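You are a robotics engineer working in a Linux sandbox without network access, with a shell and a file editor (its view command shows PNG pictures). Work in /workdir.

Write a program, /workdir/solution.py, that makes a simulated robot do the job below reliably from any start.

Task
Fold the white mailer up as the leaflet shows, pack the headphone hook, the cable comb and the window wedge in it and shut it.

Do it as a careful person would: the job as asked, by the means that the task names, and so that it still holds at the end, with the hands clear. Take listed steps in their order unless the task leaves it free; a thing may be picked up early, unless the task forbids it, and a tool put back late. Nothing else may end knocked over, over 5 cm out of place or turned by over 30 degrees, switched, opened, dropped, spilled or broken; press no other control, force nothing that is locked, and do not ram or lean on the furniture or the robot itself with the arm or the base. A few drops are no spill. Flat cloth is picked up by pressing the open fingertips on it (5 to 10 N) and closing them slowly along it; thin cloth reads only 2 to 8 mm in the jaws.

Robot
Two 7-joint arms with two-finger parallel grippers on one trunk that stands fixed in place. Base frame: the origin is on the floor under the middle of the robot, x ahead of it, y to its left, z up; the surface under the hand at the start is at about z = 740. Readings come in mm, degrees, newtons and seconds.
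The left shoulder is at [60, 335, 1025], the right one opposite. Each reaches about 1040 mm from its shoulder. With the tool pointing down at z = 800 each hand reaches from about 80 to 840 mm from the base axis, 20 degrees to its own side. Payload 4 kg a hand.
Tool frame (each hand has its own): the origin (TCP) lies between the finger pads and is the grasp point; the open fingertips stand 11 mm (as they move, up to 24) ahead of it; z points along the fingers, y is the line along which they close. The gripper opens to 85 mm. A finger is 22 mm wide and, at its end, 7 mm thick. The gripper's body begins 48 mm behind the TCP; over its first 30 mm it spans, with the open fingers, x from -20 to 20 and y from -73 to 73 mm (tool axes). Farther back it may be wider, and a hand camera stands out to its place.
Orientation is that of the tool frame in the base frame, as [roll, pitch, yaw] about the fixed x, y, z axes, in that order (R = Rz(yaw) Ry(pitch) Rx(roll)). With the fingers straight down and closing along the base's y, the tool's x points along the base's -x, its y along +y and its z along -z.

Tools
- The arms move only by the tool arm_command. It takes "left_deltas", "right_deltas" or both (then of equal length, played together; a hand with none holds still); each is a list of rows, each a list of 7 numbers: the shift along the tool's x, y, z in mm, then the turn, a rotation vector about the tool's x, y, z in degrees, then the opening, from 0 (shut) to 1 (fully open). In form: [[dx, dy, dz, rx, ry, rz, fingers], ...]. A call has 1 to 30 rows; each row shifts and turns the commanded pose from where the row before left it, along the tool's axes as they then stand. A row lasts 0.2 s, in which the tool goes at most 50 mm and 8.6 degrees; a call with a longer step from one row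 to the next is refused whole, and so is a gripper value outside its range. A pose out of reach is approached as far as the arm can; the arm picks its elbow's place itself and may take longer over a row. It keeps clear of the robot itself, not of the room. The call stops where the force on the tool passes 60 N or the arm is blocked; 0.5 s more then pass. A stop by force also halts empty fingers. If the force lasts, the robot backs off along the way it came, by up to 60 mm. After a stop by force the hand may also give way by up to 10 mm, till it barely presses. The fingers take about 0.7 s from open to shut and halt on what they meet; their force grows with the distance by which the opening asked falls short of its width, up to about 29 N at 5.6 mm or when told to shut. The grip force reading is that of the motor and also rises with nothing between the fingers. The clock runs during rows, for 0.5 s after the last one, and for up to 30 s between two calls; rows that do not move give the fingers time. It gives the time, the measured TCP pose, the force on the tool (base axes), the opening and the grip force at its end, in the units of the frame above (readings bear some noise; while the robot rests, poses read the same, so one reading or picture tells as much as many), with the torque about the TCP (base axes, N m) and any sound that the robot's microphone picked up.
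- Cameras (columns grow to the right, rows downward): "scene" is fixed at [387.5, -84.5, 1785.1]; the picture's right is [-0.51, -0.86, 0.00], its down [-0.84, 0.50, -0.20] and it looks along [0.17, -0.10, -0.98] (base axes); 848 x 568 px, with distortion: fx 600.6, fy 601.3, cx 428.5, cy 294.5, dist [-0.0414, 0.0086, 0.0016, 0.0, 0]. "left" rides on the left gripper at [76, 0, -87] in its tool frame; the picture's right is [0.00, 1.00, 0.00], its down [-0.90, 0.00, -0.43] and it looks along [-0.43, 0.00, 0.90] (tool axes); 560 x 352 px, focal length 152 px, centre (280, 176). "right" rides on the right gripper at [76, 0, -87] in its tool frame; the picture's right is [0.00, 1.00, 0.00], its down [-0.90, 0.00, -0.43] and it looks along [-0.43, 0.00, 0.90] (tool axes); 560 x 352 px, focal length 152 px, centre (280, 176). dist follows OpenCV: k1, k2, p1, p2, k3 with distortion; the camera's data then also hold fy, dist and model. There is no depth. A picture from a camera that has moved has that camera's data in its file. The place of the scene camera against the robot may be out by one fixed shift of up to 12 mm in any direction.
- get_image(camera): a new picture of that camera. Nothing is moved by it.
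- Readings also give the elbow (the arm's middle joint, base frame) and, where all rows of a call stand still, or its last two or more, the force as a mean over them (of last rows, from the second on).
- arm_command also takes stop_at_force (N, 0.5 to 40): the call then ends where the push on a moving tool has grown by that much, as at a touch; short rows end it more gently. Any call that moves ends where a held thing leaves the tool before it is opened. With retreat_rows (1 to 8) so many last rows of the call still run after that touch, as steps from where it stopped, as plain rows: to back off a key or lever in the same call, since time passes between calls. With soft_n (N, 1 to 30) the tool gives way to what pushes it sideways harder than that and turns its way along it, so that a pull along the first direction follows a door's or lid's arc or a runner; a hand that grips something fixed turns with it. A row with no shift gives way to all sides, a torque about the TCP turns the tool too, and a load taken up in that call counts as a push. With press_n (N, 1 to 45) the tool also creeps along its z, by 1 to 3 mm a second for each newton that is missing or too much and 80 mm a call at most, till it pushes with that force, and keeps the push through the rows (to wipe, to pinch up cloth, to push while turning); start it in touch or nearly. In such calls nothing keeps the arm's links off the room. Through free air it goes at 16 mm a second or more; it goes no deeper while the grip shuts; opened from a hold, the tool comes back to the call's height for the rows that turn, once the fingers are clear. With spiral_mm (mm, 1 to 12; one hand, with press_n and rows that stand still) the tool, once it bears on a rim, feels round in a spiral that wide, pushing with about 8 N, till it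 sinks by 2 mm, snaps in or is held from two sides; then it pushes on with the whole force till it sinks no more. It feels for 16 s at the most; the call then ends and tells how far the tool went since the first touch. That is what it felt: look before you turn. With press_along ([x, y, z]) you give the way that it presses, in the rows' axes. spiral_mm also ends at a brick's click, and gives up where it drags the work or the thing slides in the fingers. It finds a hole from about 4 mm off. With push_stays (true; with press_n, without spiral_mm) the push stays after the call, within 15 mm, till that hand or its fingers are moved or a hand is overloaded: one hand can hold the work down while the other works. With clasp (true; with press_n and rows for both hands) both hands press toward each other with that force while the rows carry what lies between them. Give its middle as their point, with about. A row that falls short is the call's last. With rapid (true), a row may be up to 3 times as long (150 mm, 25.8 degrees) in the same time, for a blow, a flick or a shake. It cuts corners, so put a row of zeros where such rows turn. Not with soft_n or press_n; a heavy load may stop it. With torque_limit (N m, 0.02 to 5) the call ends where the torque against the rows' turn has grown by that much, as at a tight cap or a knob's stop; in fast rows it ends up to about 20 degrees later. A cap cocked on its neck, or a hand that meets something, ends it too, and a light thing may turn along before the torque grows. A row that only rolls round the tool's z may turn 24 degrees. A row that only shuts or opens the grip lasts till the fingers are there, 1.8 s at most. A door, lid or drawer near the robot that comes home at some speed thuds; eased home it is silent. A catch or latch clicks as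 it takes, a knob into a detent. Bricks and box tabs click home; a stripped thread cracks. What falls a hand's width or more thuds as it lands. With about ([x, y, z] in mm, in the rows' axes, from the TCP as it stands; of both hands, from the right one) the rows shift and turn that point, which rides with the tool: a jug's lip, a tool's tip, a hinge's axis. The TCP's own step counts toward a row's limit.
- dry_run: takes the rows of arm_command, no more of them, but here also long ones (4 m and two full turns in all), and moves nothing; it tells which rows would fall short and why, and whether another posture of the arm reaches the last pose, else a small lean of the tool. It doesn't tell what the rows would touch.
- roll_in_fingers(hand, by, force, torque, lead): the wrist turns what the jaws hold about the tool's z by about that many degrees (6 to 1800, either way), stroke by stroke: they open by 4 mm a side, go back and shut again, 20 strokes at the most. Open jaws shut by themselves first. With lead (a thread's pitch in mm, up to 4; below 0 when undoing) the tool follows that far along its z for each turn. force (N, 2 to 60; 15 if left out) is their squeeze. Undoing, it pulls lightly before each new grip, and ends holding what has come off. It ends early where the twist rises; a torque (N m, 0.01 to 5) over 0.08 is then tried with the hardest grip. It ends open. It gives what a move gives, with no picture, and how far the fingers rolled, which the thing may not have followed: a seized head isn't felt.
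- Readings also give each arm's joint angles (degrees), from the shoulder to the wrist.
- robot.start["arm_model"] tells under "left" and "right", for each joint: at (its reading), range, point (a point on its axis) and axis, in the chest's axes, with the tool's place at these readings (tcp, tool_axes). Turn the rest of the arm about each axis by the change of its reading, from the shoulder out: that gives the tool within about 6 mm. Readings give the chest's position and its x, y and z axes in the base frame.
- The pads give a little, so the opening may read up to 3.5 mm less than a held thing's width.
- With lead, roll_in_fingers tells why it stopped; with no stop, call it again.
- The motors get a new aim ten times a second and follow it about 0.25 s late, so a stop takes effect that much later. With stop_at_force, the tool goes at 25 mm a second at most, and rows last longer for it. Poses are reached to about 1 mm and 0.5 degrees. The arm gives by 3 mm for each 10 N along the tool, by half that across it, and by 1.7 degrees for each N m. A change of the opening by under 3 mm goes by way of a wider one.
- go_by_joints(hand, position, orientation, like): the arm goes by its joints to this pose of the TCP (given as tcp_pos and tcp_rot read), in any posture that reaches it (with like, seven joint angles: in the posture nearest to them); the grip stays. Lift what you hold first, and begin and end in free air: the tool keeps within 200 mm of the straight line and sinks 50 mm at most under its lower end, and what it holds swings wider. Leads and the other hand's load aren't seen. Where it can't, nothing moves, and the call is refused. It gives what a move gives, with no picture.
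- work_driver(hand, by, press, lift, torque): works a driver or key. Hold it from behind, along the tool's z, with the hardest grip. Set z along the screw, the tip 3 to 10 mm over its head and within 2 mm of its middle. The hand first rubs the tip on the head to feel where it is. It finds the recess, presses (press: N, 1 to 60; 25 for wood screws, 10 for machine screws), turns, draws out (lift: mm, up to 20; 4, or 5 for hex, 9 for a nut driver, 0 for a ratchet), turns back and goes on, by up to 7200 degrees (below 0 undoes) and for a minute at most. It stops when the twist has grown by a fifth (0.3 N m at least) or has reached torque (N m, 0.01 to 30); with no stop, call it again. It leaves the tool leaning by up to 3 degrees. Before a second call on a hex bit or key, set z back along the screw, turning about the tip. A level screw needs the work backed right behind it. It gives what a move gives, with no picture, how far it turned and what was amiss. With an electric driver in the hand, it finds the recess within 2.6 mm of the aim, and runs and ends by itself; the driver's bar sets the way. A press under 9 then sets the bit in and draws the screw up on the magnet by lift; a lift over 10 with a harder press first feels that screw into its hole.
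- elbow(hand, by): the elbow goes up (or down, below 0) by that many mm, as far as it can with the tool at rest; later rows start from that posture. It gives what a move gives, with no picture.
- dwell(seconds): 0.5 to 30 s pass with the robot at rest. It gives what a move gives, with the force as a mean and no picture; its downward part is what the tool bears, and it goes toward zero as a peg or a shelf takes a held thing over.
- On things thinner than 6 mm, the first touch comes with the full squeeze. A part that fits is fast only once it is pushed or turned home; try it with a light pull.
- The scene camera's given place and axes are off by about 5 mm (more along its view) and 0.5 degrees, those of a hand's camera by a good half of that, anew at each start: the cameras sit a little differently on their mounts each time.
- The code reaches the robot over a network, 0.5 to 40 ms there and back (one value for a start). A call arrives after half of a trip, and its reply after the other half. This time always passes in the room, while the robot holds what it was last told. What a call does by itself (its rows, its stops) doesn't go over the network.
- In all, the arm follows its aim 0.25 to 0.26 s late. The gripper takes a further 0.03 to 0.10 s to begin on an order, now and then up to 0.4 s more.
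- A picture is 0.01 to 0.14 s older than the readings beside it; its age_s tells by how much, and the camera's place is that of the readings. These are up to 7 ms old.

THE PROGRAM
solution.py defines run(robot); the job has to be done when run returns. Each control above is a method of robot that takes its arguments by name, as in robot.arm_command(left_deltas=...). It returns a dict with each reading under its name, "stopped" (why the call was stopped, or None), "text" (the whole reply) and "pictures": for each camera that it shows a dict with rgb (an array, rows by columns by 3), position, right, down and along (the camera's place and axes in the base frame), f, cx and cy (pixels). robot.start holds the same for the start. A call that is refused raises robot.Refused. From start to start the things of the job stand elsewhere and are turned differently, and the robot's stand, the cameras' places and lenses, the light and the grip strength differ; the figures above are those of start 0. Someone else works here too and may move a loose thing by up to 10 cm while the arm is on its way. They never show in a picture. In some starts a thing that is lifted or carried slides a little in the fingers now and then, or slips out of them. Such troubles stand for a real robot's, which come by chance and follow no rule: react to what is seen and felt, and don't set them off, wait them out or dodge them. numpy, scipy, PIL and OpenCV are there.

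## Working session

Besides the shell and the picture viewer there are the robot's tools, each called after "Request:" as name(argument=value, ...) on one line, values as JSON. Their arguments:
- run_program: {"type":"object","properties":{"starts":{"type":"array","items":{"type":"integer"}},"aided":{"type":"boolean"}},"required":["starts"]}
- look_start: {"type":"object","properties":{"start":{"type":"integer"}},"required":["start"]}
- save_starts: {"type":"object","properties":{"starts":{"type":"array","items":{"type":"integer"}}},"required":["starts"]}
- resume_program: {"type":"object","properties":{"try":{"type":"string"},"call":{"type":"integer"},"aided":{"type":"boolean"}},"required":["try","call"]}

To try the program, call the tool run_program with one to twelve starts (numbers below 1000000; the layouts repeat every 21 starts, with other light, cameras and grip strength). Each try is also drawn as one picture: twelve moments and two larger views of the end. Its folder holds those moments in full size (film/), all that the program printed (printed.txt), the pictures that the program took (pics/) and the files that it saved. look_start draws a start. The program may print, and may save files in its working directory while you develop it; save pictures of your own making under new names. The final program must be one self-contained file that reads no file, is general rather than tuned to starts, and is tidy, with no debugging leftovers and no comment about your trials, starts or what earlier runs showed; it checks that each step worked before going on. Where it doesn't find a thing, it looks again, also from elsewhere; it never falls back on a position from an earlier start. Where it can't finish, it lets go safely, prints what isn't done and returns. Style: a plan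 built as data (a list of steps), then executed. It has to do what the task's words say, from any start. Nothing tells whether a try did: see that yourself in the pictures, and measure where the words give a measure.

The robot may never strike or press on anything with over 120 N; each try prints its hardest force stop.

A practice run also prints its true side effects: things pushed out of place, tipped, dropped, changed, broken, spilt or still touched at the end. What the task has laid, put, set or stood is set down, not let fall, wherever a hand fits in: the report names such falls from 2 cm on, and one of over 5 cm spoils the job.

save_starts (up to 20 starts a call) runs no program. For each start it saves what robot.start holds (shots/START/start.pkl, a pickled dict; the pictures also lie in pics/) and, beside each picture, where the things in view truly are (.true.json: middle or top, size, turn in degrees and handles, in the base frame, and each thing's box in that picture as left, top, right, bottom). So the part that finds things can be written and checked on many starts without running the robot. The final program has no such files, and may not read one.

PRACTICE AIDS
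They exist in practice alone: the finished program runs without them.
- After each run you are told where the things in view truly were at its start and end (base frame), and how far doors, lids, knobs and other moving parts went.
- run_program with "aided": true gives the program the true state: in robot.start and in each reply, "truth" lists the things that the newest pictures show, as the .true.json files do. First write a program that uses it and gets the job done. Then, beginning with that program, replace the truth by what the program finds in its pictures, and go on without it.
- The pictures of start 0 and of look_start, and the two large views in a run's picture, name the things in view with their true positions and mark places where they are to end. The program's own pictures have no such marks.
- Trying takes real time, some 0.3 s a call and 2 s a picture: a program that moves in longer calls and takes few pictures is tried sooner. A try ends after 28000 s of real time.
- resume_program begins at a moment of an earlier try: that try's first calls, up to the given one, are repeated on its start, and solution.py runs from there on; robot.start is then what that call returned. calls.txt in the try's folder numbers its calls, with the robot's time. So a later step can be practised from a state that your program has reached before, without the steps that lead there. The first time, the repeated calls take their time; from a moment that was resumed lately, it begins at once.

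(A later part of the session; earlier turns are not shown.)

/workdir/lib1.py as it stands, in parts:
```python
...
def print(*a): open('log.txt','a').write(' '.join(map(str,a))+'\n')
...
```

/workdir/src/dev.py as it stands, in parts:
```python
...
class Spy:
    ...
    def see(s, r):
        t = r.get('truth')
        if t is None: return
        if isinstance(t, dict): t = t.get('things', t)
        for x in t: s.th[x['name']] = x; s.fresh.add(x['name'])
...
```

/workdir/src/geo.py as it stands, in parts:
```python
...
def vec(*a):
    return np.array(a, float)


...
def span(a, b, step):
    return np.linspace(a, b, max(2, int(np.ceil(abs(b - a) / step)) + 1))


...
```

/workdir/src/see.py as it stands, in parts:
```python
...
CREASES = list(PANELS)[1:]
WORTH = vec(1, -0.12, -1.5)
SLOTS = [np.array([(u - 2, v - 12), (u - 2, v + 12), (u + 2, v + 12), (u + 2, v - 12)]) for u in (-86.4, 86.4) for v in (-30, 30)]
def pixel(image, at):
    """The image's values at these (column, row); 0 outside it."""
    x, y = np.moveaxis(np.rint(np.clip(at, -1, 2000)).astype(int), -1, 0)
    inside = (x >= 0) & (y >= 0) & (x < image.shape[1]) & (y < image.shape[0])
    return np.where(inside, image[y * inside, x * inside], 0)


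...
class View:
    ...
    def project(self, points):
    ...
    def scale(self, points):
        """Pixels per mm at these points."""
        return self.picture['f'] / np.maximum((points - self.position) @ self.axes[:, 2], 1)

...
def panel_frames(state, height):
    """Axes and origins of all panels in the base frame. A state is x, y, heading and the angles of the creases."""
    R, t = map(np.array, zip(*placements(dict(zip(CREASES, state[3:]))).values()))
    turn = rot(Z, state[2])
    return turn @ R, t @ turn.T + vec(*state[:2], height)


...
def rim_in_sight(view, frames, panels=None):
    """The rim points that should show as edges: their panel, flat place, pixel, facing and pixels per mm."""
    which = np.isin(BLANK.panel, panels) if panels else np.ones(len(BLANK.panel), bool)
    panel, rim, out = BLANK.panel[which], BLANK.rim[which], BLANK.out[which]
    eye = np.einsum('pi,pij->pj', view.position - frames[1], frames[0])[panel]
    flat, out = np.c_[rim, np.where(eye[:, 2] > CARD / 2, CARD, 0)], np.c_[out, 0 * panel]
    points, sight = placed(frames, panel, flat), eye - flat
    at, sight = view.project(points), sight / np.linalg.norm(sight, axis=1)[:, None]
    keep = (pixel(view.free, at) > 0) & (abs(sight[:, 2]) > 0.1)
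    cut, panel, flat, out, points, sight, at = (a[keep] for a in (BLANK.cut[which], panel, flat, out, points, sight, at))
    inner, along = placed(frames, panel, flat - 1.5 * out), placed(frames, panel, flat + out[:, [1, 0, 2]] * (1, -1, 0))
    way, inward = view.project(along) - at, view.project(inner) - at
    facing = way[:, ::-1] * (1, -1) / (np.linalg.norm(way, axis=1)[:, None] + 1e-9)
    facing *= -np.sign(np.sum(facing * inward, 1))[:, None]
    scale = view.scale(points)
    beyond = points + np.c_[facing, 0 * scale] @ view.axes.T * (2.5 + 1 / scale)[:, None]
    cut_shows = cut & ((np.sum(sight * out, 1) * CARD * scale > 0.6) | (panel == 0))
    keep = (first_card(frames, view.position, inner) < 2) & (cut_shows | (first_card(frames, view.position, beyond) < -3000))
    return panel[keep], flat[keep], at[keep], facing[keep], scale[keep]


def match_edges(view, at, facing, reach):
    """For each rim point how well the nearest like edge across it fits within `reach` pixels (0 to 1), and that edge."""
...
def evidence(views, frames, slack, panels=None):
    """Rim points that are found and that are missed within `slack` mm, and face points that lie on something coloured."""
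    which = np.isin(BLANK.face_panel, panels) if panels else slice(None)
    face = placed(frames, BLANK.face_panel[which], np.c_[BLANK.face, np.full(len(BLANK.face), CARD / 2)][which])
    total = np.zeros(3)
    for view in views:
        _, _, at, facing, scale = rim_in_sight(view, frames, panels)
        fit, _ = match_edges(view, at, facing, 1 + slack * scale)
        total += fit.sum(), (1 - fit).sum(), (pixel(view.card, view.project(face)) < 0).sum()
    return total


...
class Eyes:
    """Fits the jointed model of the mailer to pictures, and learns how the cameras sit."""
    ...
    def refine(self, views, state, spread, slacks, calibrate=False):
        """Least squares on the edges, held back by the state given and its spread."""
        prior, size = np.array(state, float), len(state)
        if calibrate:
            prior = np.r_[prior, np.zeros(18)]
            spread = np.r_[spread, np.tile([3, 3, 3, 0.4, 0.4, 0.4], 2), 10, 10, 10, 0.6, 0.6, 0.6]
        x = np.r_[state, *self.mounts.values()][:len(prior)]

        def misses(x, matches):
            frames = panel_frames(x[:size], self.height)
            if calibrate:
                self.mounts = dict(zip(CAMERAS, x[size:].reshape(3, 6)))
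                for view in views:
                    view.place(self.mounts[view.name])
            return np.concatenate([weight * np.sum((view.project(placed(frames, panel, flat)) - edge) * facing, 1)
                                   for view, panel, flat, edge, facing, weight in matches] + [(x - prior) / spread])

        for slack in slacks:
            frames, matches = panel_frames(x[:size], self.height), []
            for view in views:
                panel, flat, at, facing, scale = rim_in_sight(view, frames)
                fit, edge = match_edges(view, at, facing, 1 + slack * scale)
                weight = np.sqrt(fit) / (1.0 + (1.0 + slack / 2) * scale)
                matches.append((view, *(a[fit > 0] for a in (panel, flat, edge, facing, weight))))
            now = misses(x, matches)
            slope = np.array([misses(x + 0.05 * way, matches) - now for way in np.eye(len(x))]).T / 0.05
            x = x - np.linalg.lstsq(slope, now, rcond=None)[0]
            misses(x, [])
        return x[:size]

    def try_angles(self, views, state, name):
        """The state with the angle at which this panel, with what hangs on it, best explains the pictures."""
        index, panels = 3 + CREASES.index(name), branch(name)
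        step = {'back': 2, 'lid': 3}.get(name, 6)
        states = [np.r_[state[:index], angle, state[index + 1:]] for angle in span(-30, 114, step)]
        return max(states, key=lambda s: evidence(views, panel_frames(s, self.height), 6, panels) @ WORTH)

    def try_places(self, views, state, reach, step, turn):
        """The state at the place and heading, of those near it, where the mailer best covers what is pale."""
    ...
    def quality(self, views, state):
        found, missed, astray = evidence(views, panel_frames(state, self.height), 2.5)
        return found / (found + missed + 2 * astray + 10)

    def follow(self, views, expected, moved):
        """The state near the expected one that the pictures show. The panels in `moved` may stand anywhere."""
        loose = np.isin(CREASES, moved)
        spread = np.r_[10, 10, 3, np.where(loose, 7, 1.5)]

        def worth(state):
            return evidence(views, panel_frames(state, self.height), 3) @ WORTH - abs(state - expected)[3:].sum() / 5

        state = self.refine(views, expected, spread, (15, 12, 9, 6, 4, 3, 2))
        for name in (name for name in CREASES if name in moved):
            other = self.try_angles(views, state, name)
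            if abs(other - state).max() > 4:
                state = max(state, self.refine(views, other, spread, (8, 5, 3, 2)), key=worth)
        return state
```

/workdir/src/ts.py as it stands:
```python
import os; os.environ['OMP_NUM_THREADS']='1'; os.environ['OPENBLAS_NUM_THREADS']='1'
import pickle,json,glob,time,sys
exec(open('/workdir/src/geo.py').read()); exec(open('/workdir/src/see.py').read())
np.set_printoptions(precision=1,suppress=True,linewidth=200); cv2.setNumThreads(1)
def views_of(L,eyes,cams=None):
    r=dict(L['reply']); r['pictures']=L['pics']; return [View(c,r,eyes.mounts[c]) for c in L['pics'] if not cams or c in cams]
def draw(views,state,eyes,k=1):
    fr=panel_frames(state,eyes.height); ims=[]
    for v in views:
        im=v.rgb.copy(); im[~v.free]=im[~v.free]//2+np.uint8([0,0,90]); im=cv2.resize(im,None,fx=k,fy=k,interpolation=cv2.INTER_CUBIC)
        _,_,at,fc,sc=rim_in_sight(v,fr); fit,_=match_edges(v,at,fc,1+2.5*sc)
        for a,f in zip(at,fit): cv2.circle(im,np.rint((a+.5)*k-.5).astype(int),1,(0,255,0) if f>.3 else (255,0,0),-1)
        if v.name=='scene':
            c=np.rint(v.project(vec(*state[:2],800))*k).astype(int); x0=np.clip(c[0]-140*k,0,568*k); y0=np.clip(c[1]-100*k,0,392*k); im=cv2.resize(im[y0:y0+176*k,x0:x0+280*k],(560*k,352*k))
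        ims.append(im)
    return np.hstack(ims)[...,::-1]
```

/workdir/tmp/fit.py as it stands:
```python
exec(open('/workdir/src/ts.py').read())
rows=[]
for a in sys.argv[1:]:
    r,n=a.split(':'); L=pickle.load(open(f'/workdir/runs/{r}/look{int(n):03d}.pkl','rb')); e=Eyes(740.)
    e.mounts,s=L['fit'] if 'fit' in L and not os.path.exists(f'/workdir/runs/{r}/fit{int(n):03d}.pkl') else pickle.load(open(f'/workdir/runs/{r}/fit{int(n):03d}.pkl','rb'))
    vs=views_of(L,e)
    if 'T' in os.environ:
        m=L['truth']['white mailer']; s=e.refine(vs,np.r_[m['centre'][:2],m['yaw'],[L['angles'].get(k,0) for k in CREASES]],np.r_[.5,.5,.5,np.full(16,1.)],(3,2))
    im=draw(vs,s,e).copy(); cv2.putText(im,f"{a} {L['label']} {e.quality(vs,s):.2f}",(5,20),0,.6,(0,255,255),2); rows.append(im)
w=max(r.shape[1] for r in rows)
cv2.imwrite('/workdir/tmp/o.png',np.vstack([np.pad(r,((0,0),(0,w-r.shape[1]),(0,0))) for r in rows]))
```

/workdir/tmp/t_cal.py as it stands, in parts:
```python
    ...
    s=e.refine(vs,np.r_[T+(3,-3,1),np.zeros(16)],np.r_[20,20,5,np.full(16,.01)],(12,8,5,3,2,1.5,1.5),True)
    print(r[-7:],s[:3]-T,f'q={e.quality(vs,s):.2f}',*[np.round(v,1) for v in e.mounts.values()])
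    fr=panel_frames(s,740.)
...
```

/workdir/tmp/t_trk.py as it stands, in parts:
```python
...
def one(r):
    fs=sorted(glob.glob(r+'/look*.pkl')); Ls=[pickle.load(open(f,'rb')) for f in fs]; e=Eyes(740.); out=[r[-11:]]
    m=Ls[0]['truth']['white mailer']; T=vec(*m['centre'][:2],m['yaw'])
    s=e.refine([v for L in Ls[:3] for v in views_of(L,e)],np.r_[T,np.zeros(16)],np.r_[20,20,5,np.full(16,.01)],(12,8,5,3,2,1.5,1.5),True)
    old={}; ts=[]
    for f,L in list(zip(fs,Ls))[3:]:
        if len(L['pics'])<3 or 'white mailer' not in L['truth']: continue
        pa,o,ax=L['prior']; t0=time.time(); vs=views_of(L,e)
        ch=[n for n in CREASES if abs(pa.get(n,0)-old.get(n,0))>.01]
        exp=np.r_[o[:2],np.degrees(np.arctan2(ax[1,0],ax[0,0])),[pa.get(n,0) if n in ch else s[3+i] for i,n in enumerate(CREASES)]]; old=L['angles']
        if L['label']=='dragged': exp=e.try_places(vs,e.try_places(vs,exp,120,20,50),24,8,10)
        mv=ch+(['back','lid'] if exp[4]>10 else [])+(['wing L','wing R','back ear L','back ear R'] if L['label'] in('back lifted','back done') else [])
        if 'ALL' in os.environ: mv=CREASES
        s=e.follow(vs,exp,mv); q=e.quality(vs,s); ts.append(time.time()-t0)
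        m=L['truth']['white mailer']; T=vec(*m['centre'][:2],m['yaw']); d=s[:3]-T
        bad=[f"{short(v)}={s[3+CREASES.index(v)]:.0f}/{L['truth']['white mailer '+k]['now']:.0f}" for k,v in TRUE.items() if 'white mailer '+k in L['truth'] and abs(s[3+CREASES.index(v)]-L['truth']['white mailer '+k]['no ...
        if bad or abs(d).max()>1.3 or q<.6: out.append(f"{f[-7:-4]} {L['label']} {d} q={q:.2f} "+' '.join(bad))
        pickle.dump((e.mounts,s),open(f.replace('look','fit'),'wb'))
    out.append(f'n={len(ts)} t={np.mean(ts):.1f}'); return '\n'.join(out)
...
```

```bash
cd /workdir; python3 - <<'E'
p='src/see.py'; s=open(p).read()
s=s.replace('''        fit, _ = match_edges(view, at, facing, 1 + slack * scale)
        total += fit.sum(), (1 - fit).sum(), (pixel(view.card, view.project(face)) < 0).sum()
''','''        fit, edge = match_edges(view, at, facing, 1 + slack * scale)
        cells = np.floor(edge / np.clip(5 * view.scale(frames[1][0]), 3, 8)) @ (1, 1000)
        best_first = np.argsort(-fit)
        once = best_first[np.unique(cells[best_first], return_index=True)[1]]
        total += fit[once].sum(), (1 - fit).sum(), (pixel(view.card, view.project(face)) < 0).sum()
''')
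s=s.replace("def try_angles(self, views, state, name):","def try_angles(self, views, state, name, limits):").replace("span(-30, 114, step)","span(*limits, step)")
old=s[s.index("    def follow"):]
new='''    def follow(self, views, expected, limits):
        """The state near the expected one that the pictures show. `limits` has the range of each crease that has moved."""
        spread = np.r_[10, 10, 3, [6 if name in limits else 1.5 for name in CREASES]]

        def worth(state):
            return evidence(views, panel_frames(state, self.height), 3) @ WORTH - abs(state - expected)[3:].sum() / 5

        def fitted(state):
            state = self.refine(views, state, spread, (12, 9, 6, 4, 3, 2))
            for name in sorted(limits, key=CREASES.index):
                other = self.try_angles(views, state, name, limits[name])
                if abs(other - state).max() > 4:
                    state = max(state, self.refine(views, other, spread, (8, 5, 3, 2)), key=worth)
            return state

        state = fitted(expected)
        for reach, step, turn in ((15, 5, 8), (120, 12, 36)):
            if self.quality(views, state) < 0.5:
                state = max(state, fitted(self.try_places(views, expected, reach, step, turn)), key=worth)
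        return state
'''
s=s.replace(old,new)
open(p,'w').write(s)
p='tmp/t_trk.py'; s=open(p).read()
a=s.index("        mv=ch+"); b=s.index("        s=e.follow")
s=s[:a]+'''        mv={n:(min(s[3+CREASES.index(n)],pa[n])-10,min(100,max(s[3+CREASES.index(n)],pa[n])+10)) for n in ch if not(n=='front' and pa[n]==90) and not (L['label']=='latched')}
        if exp[4]>10: mv.setdefault('back',(exp[4]-24,min(96,exp[4]+24))); mv.setdefault('lid',(exp[5]-30,exp[5]+21))
        if L['label']=='back lifted': mv['front']=(60,90)
        if L['label'] in('back lifted','back done'): mv.update({n:(-30,36) for n in ['wing L','wing R']})
        if L['label']=='back done': mv.update({n:(-36,0) for n in ['back ear L','back ear R']})
'''+s[b:]
open(p,'w').write(s)
E
time python3 tmp/t_trk.py 046 | cut -c1-120
```

```text
046_start10
n=3 t=0.2
046_start12
n=4 t=0.2
046_start17
074 back lifted [-0.8  0.6 -0.2] q=0.61 wR=25/16
086 back done [-0.8  0.1 -0.4] q=0.59 wL=14/1 beR=5/-1 wR=-2/-21
093 slid [-0.1  0.6 -0.3] q=0.43 B=52/69 L=8/-18 beR=6/-1 wR=-2/-21
101 spread [-0.4  0.1  0.1] q=0.59 B=48/65 L=9/-18 beL=7/-1 wL=13/1 beR=5/-1
119 ears done [-1.1 -0.3  0.2] q=0.57 B=45/61 L=6/-18 beL=7/-1 wL=12/1
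128 spread [-1.2  0.5  0.1] q=0.60 B=44/61 L=8/-18 beL=6/-1 wR=-2/-21
146 ears done [-0.3  0.7  0.1] q=0.56 B=43/60 L=8/-18 wR=-3/-21
155 slid [-0.1  0.5 -0.2] q=0.47 B=43/60 L=8/-18
168 side done [ 0.1  1.  -0.4] q=0.47 B=45/62 L=8/-18 beR=91/87
176 slid [-0.2  0.6  0. ] q=0.44 B=46/63 L=7/-19 beR=91/87
198 inner bent [-0.6  0.4  0.4] q=0.44 B=49/64 L=5/-19 beR=92/87
205 back upright [0.1 0.7 0.2] q=0.42 B=37/51 beR=92/87 iR=27/0
227 latched [-0.  -0.2  0.7] q=0.35 B=40/54 beR=92/83 oR=90/-0 tR=90/1 iR=90/0 wR=-4/-22
233 side held [-0.4  0.9  0.5] q=0.49 F=90/79 B=48/54 L=-12/-22 oR=92/-0 tR=90/1 iR=90/0 wR=-5/-22
260 latched [ 3.4  3.  -2.5] q=0.29 oL=90/-3 tL=90/0 iL=90/0 oR=92/3 tR=90/1 iR=90/0
266 walls done [0.2 0.5 0.2] q=0.37 beL=90/75 oL=90/0 tL=90/-0 iL=90/-0 wL=7/1 beR=92/69 oR=92/0 tR=90/1 iR=90/1
306 packed [0.1 0.3 0.3] q=0.35 beL=90/75 oL=91/0 tL=90/-0 iL=90/-0 wL=5/1 beR=92/69 oR=92/0 tR=90/1 iR=90/1
330 packed [0.5 0.2 0.3] q=0.32 F=88/79 beL=90/75 oL=91/0 tL=90/-0 iL=90/-0 beR=92/69 oR=92/0 tR=90/1 iR=90/1
354 packed [-0.1  0.2  0.3] q=0.30 F=88/79 beL=90/75 oL=92/0 tL=90/-0 iL=90/-0 beR=92/69 oR=92/0 tR=90/1 iR=90/1
361 wall pressed [-1.8 -0.2  0.2] q=0.28 B=50/54 L=-16/-22 beL=90/75 oL=91/0 tL=90/-0 iL=90/-0 beR=92/69
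n=24 t=0.9
/046_start5
119 ears done [-0.5  0.3  0. ] q=0.68 feR=85/90
128 spread [0.5 0.8 0.1] q=0.73 feR=85/90
146 ears done [-0.2 -0.1  0.1] q=0.66 feR=85/90
155 slid [ 0.4  0.8 -0.1] q=0.65 feR=85/90
176 slid [-0.5  0.3  0.2] q=0.58 
198 inner bent [0.  0.3 0.1] q=0.60 feR=85/90
205 back upright [-0.5  0.2 -0.1] q=0.53 feR=85/90
224 latched [ 0.2 -0.3  0. ] q=0.29 feR=85/90
230 side held [-0.9  0.9  0.2] q=0.62 feR=85/90
257 latched [0.5 0.5 0.4] q=0.28 oL=90/0 tL=90/1
262 walls done [ 0.2  0.4 -0.1] q=0.61 oL=91/0 tL=90/1 iL=90/1
286 packed [ 0.8 -0.9 -0.2] q=0.53 oL=93/0 tL=90/1 iL=90/1
310 packed [ 0.4  0.2 -0.1] q=0.52 oL=94/0 tL=90/1 iL=90/1
334 packed [ 0.4 -0.4 -0.1] q=0.49 oL=96/0 tL=90/1 iL=90/1
341 wall pressed [ 0.1  0.9 -0.1] q=0.50 feL=92/102 oL=96/0 tL=90/1 iL=90/1
355 tuck done [ 0.5  1.1 -0. ] q=0.55 feL=92/102 oL=97/0 tL=90/1 iL=90/1
365 wing done [0.  0.5 0. ] q=0.54 feL=92/106 oL=97/-0 tL=90/1 iL=90/1
373 wall pressed [0.2 0.2 0. ] q=0.45 
383 wing done [ 0.1 -0.1 -0.1] q=0.45 beR=86/90
407 shut [0.2 0.9 0.1] q=0.39 L=97/71 T=76/-5 wR=2/-76
411 end [-0.1 -0.   0.1] q=0.34 T=75/-5 oL=99/0 tL=90/1 iL=90/1 wR=2/-52
n=30 t=0.6
/046_start8
117 front done [-0.2 -0.4 -0.2] q=0.65 F=88/79
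190 ears done [-0.  -0.1 -0.3] q=0.67 feR=83/88
199 spread [-0.2 -0.5 -0.2] q=0.76 feR=83/88
217 ears done [ 0.4 -0.2 -0.2] q=0.68 feR=83/88
226 slid [ 0.3 -0.1 -0.2] q=0.68 feR=83/88
239 side done [ 0.9 -0.7 -0.4] q=0.67 feR=83/88
247 slid [ 0.4 -0.4 -0.5] q=0.61 feR=83/88
269 inner bent [ 0.4 -0.2 -0.1] q=0.64 feR=83/88
276 back upright [ 0.4 -0.7 -0.4] q=0.66 feR=84/88 iR=37/54
295 latched [ 0.5 -0.3 -0.2] q=0.38 feR=84/90
301 side held [ 0.2 -0.5  0.1] q=0.73 feR=84/90
328 latched [ 1.  -0.8 -0.2] q=0.42 tL=90/72 iL=90/101 feR=84/90
n=27 t=0.3
/046_start9
074 back lifted [ 0.3  0.3 -0.1] q=0.71 F=79/73
100 spread [ 1.1 -0.1  0.3] q=0.63 F=82/72
118 ears done [ 0.2 -0.1 -0.1] q=0.53 F=82/66
127 spread [-0.3  0.3 -0.4] q=0.54 F=82/66
145 ears done [-0.   0.3 -0.4] q=0.60 F=82/68
175 slid [ 0.9 -0.1  0.1] q=0.56 
197 inner bent [ 1.1 -0.   0.4] q=0.58 
204 back upright [ 1.   0.4 -0.4] q=0.56 
223 latched [ 1.1  0.9 -0.7] q=0.37 
229 side held [ 0.7  0.8 -0.4] q=0.59 wR=7/0
254 latched [-0.2  0.2  0.7] q=0.31 wR=7/1
259 walls done [ 1.  -0.1 -0.2] q=0.53 
n=20 t=0.4
real	0m31.836s
user	0m59.777s
sys	0m0.302s
```

```bash
cd /workdir; T=1 python3 tmp/fit.py 046_start9:100 046_start9:259; cp tmp/o.png tmp/a.png; python3 tmp/fit.py 046_start9:100 046_start8:117; python3 -c "
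import cv2,numpy as np; cv2.imwrite('/workdir/tmp/o.png',np.vstack([cv2.imread('/workdir/tmp/a.png'),cv2.imread('/workdir/tmp/o.png')]))"
```

```text
(no output)
```

View /workdir/tmp/o.png

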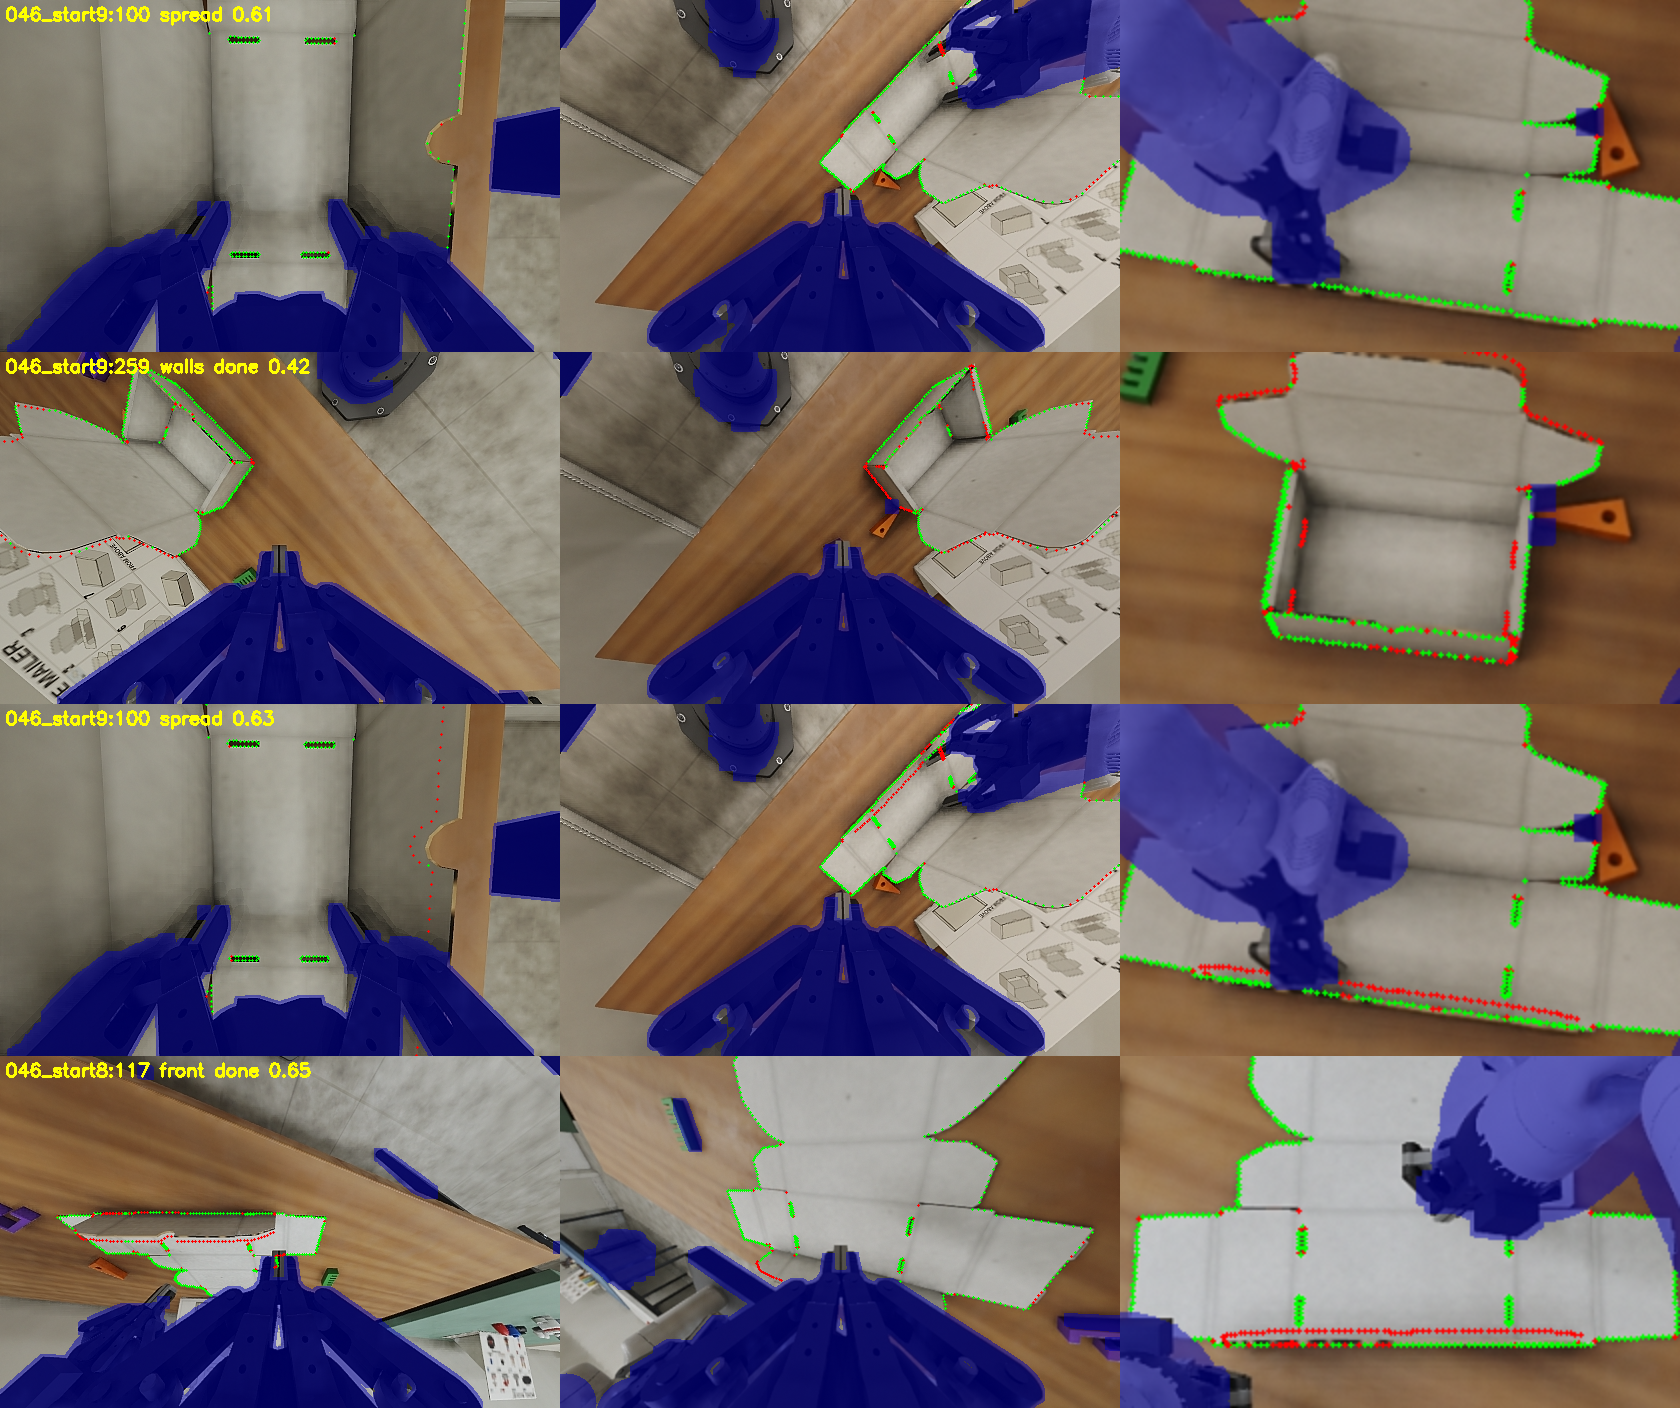

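```bash
cd /workdir; python3 - <<'E'
p='src/see.py'; s=open(p).read()
s=s.replace("keep = (pixel(view.free, at) > 0) & (abs(sight[:, 2]) > 0.1)","keep = pixel(view.free, at) > 0")
s=s.replace("fit[once].sum(), (1 - fit).sum(),","(fit * np.sqrt(scale))[once].sum(), (1 - fit) @ np.sqrt(scale),")
s=s.replace("WORTH = vec(1, -0.12, -1.5)","WORTH = vec(1, -0.25, -1.5)")
open(p,'w').write(s)
E
time python3 tmp/t_trk.py 046_start5 046_start8 046_start9| cut -c1-100 | grep -v "^[23].*oL=9./0"
cat > tmp/t_late.py <<'E'
exec(open('/workdir/src/ts.py').read())
# late stages on start 14 (no calibration views: calibrate on truth)
fs=['040_start14/look255','042_start14/look339','042_start14/look344','043_start14/look357','044_start14/look366','044_start14/look372','044_start14/look381','045_start14/look404','045_start14/look409']
Ls=[pickle.load(open(f'/workdir/runs/{f}.pkl','rb')) for f in fs]; e=Eyes(740.)
def st(L):
    m=L['truth']['white mailer']; a=dict.fromkeys(CREASES,90); a.update(lid=0,tuck=0); a.update({'wing L':0,'wing R':0}); a.update(L['angles']); return np.r_[m['centre'][:2],m['yaw'],[a[k] for k in CREASES]]
L=pickle.load(open('/workdir/runs/027_start14/look027.pkl','rb')); m=L['truth']['white mailer']
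e.refine(views_of(L,e),np.r_[m['centre'][:2],m['yaw'],81,np.zeros(15)],np.r_[.3,.3,.3,np.full(16,.3)],(8,5,3,2,2),True); print(e.mounts)
for f,L in zip(fs,Ls):
    if 'white mailer' not in L['truth']: continue
    T=st(L); x=T+np.r_[4,-3,2,0,3,4,np.zeros(13)]; vs=views_of(L,e)
    lim={'back':(70,96),'lid':(-20,30)}
    if 'tuck' in L['label']: lim['tuck']=(-10,80)
    if 'wing' in L['label']: lim['wing R' if f[-3:]=='366' else 'wing L']=(-10,110)
    if L['label'] in('shut','end'): lim['lid']=(0,96)
    s=e.follow(vs,x,lim); print(f,L['label'],(s-T)[:3],f'q={e.quality(vs,s):.2f}',{k:(round(s[3+CREASES.index(k)]),round(T[3+CREASES.index(k)])) for k in lim})
    pickle.dump((e.mounts,s),open(f'/workdir/runs/{f}.pkl'.replace('look','fit'),'wb'))
E
python3 tmp/t_late.py; python3 tmp/fit.py 044_start14:381 045_start14:409 046_start9:223
```

```text
/046_start5
176 slid [-0.4  0.3  0.2] q=0.51 
198 inner bent [-0.   0.3  0.1] q=0.51 
205 back upright [-0.5  0.3 -0.1] q=0.50 
224 latched [ 0.1  0.  -0. ] q=0.34 
230 side held [-0.8  0.8  0.3] q=0.53 
365 wing done [0.  0.6 0. ] q=0.51 feL=92/106 oL=97/-0 tL=90/1 iL=90/1
373 wall pressed [0.  0.4 0.1] q=0.41 
383 wing done [ 0.   0.2 -0.1] q=0.41 
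407 shut [0.2 1.1 0. ] q=0.34 L=97/71 T=76/-5 wR=1/-76
411 end [0.  0.4 0. ] q=0.30 T=75/-5 oL=98/0 tL=90/1 iL=90/1 wR=1/-52
n=30 t=0.7
/046_start8
117 front done [-0.2 -0.4 -0.2] q=0.65 F=88/79
164 slid [ 1.   0.1 -0.3] q=0.58 
239 side done [ 1.  -0.7 -0.4] q=0.60 
247 slid [ 0.4 -0.3 -0.5] q=0.56 
269 inner bent [ 0.4 -0.1 -0.1] q=0.60 
276 back upright [ 0.3 -0.6 -0.4] q=0.62 iR=37/54
295 latched [ 0.6 -0.1 -0.3] q=0.37 
328 latched [ 1.  -0.9 -0.2] q=0.39 tL=90/72 iL=90/101
n=27 t=0.4
/046_start9
052 slid [0.1 0.2 0.3] q=0.51 
085 back done [1.6 0.4 0.1] q=0.58 
092 slid [1.  0.4 0.1] q=0.55 
118 ears done [ 0.3 -0.2 -0.1] q=0.49 F=74/66
127 spread [ 0.   0.3 -0.4] q=0.50 F=74/66
145 ears done [ 0.1  0.3 -0.4] q=0.53 F=74/68
154 slid [0.8 0.6 0. ] q=0.58 
167 side done [ 0.1  0.  -0.2] q=0.60 
175 slid [ 1.  -0.2  0.1] q=0.51 
197 inner bent [ 1.1 -0.   0.4] q=0.53 
204 back upright [ 1.1  0.4 -0.4] q=0.54 
223 latched [ 1.3  1.3 -0.7] q=0.38 
229 side held [ 1.2  0.8 -0.2] q=0.52 wR=7/0
254 latched [ 0.2 -0.   0.8] q=0.33 wR=7/1
259 walls done [ 1.  -0.1 -0.2] q=0.51 
n=20 t=0.5
{'left': array([-2. , -0.8, -1.1,  0.1, -0.3,  0.5]), 'right': array([-1.1, -1.8,  1.2,  0.2,  0.1,  0.1]), 'scene': array([0., 0., 0., 0., 0., 0.])}
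040_start14/look255 walls done [ 0.2 -0.2  0.6] q=0.64 {'back': (85, 86), 'lid': (1, 11)}
042_start14/look339 packed [ 1.4 -2.2  0.3] q=0.51 {'back': (85, 86), 'lid': (0, 1)}
042_start14/look344 wall pressed [ 0.9 -1.2  0.5] q=0.48 {'back': (85, 84), 'lid': (0, 1)}
043_start14/look357 tuck done [ 0.4 -1.3 -0.3] q=0.31 {'back': (84, 84), 'lid': (4, 2), 'tuck': (80, 60)}
044_start14/look366 wing done [ 0.1 -1.2 -0.4] q=0.32 {'back': (88, 88), 'lid': (8, -2), 'wing R': (116, 100)}
044_start14/look372 wall pressed [ 0.6 -1.3  0.5] q=0.34 {'back': (88, 88), 'lid': (-2, -2)}
044_start14/look381 wing done [ 1.3 -0.   0.5] q=0.29 {'back': (87, 89), 'lid': (3, -2), 'wing L': (100, 99)}
045_start14/look404 shut [ 0.6 -0.4 -0.2] q=0.47 {'back': (89, 89), 'lid': (94, 91)}
045_start14/look409 end [ 1.1 -0.3 -0.2] q=0.57 {'back': (90, 91), 'lid': (96, 91)}
real	0m21.762s
user	0m41.731s
sys	0m0.294s
```

View /workdir/tmp/o.png

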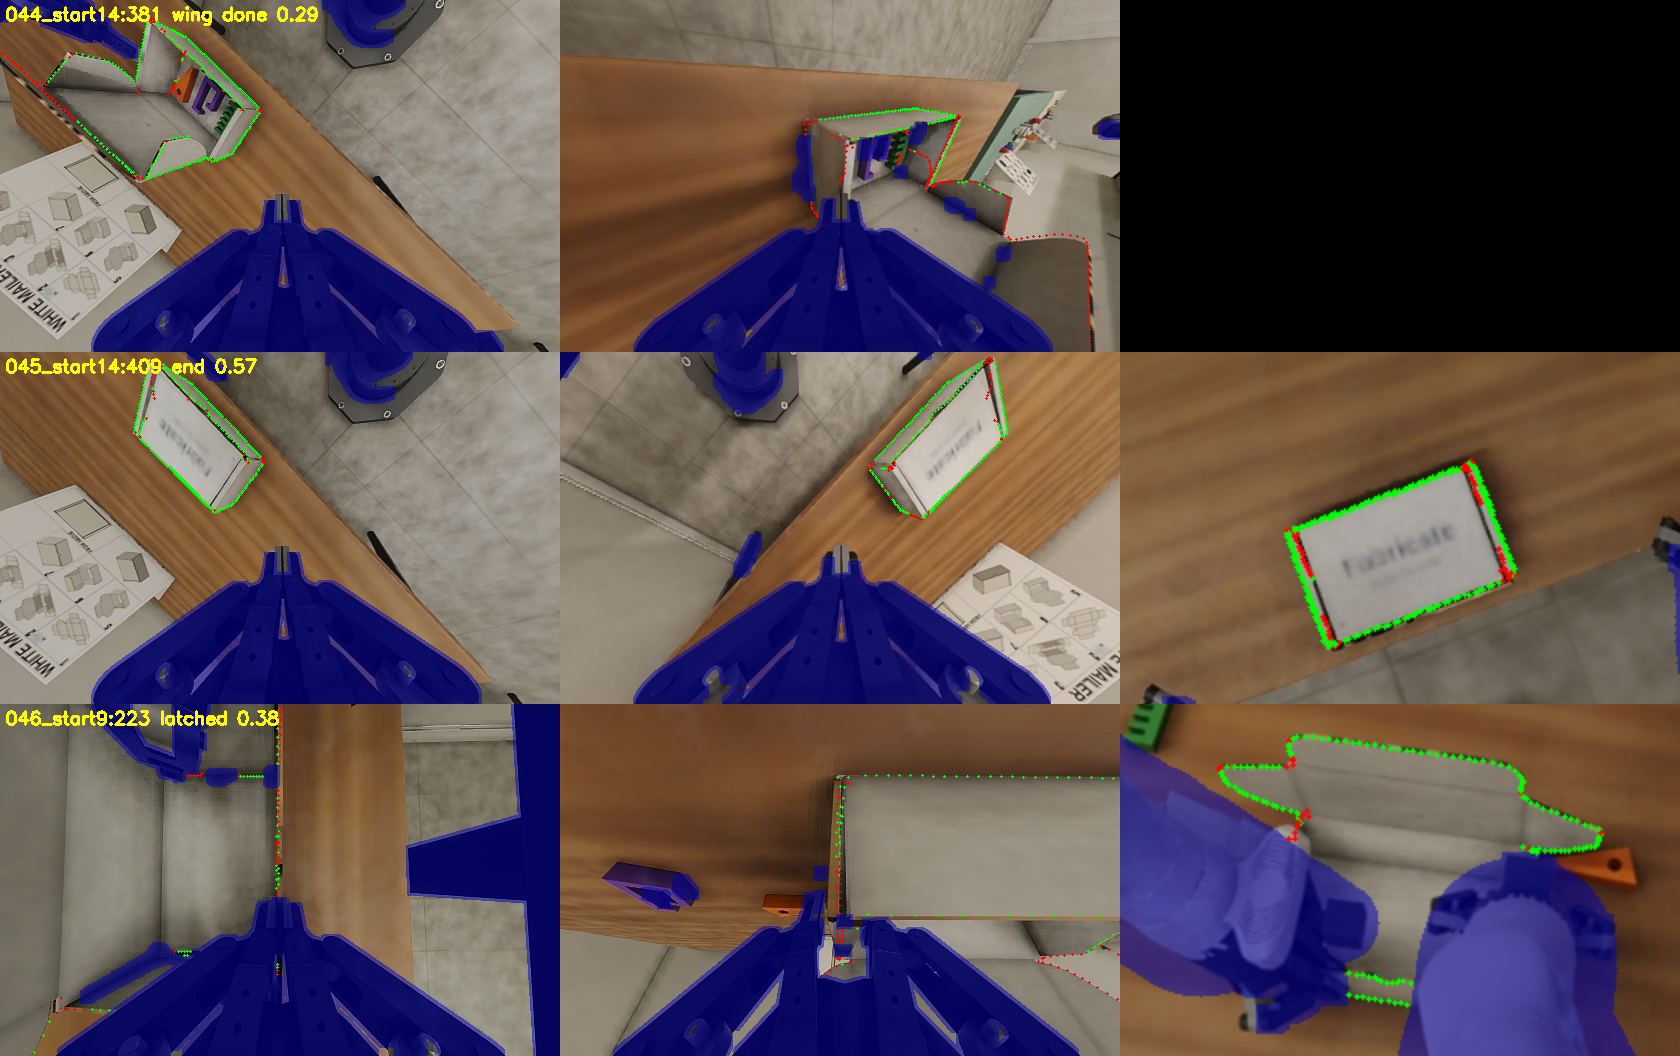

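```bash
cd /workdir; ls; wc -l src/*.py; cat mk.sh; cat src/geo.py
```

```text
__pycache__
geo0.py
last.sh
lg.sh
lib1.py
main.py
mk.sh
old
pics
runs
shots
solution.py
src
start0
steps1.py
tmp
   50 src/coll.py
   74 src/dev.py
   83 src/fake.py
  110 src/geo.py
   33 src/kin.py
   13 src/m2.py
   47 src/main.py
  182 src/rig.py
  271 src/see.py
  569 src/steps.py
   25 src/t1.py
   21 src/t2.py
   16 src/ts.py
 1494 total
#!/bin/bash
cd /workdir/src; (echo "import re"; cat geo.py rig.py steps.py dev.py ${1:-main.py}) > ../solution.py; python3 -m py_compile ../solution.py
import numpy as np
import cv2
from scipy.ndimage import map_coordinates
from scipy.spatial.transform import Rotation as Rot

# ---------------------------------------------------------------- geometry
# The mailer's own frame: u to its right, v toward the lid, z up from the table.
U, V, Z = np.eye(3)
CARD = 3.0


def vec(*a):
    return np.array(a, float)


def sin(a):
    return np.sin(np.radians(a))


def cos(a):
    return np.cos(np.radians(a))


def unit(v):
    return np.asarray(v, float) / np.linalg.norm(v)


def rot(axis, degrees):
    return cv2.Rodrigues(unit(axis) * np.radians(degrees))[0]


def span(a, b, step):
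    return np.linspace(a, b, max(2, int(np.ceil(abs(b - a) / step)) + 1))


def down(camera, lean_u=0.0, lean_v=0.0):
    """Tool axes: fingers down, camera toward `camera`, wrist leaning by so many degrees along u and v."""
    x = unit(camera)
    axes = np.stack([x, np.cross(-Z, x), -Z], 1)
    return rot(-U, lean_v) @ rot(V, lean_u) @ axes


def both_halves(half):
    return half + [(-u, v) for u, v in half[::-1]]


def panel_table():
    """name: (parent, flat direction away from the crease, distance of the crease, flat outline)."""
    table = {
        'floor': (None, V, 0, both_halves([(93.2, -56.4), (93.2, 56.4)])),
        'front': ('floor', -V, 56.4, both_halves([(2, -109.6), (7, -112.4), (10, -119.4), (90, -119.4), (90, -56.4)])),
        'back': ('floor', V, 56.4, both_halves([(90, 56.4), (90, 119.4)])),
        'lid': ('back', V, 119.4, both_halves([(82, 119.4), (82, 228.7)])),
        'tuck': ('lid', V, 228.7, both_halves([(77.5, 228.7), (77.5, 263), (74.5, 274.5), (66, 283), (54.5, 286)])),
    }
    ear = [(90, 59), (138, 59), (142, 63), (142, 102), (118, 116.4), (90, 118.4)]
    wing = [(82, 122.5), (93, 125), (103, 130.5), (113, 138.5), (123, 150.5), (136, 169.5), (136, 203.5), (82, 222.5)]
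    for side, s in (('R', 1), ('L', -1)):
        for name, parent, crease, outline in (
                ('front ear', 'front', 90, [(u, -v) for u, v in ear]),
                ('back ear', 'back', 90, ear),
                ('outer', 'floor', 93.2, [(93.2, -58), (156.2, -58), (156.2, 58), (93.2, 58)]),
                ('top', 'outer ' + side, 156.2, [(156.2, -54), (163.1, -54), (163.1, 54), (156.2, 54)]),
                ('inner', 'top ' + side, 163.1, [(163.1, -54), (224.5, -51), (224.5, 51), (163.1, 54)]),
                ('wing', 'lid', 82, wing)):
            table[f'{name} {side}'] = (parent, s * U, crease, [(s * u, v) for u, v in outline])
    return {k: (p, out, d, np.array(o, float)) for k, (p, out, d, o) in table.items()}


PANELS = panel_table()


def placements(angles):
    """For each panel the rotation and shift that carry its flat points to where the angles put them."""
    placed = {'floor': (np.eye(3), np.zeros(3))}
    for name, (parent, out, crease, _) in PANELS.items():
        if parent:
            turn, pivot = rot((out[1], -out[0], 0), angles.get(name, 0.0)), out * crease + Z * CARD / 2
            R, t = placed[parent]
            placed[name] = (R @ turn, R @ (pivot - turn @ pivot) + t)
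    return placed


def spot(angles, panel, u, v, z=0.0):
    """Where the point (u, v, z) of the flat blank is; z = 0 is the face that ends up outside."""
    R, t = placements(angles)[panel]
    return R @ vec(u, v, z) + t


def tip_ahead(gap):
    """How far the fingertips stand ahead of the TCP at this opening (mm)."""
    return np.sqrt(57.5 ** 2 - (gap / 2 - 5.7) ** 2) - 33.0


def finger_points(gap):
    """Points on the fingers' outline, in tool axes, from the middle between the fingertips."""
    depth = np.arange(0, 57, 2.0)
    thick = np.interp(depth, [0, 2, 4, 19, 20, 47, 56], [3.5, 6, 6.5, 6.5, 14, 31, 36])
    wide = np.where(depth < 40, 11, 19.5)
    return np.array([(a * w, b * (gap / 2 + c * t), -d) for d, t, w in zip(depth, thick, wide)
                     for a in (-1, -0.5, 0, 0.5, 1) for b in (-1, 1) for c in (0, 0.5, 1)])


def against(angles, panel, u, v, axes):
    """Where the shut fingertips are when they bear on the panel's outer face near its flat point (u, v)."""
    R, t = placements(angles)[panel]
    points = finger_points(0) @ axes.T @ R + vec(u, v, 0)
    outline = PANELS[panel][3].astype(np.float32)
    over = [p[2] for p in points if cv2.pointPolygonTest(outline, (p[0], p[1]), False) >= 0]
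    return R @ vec(u, v, -max(over)) + t
```

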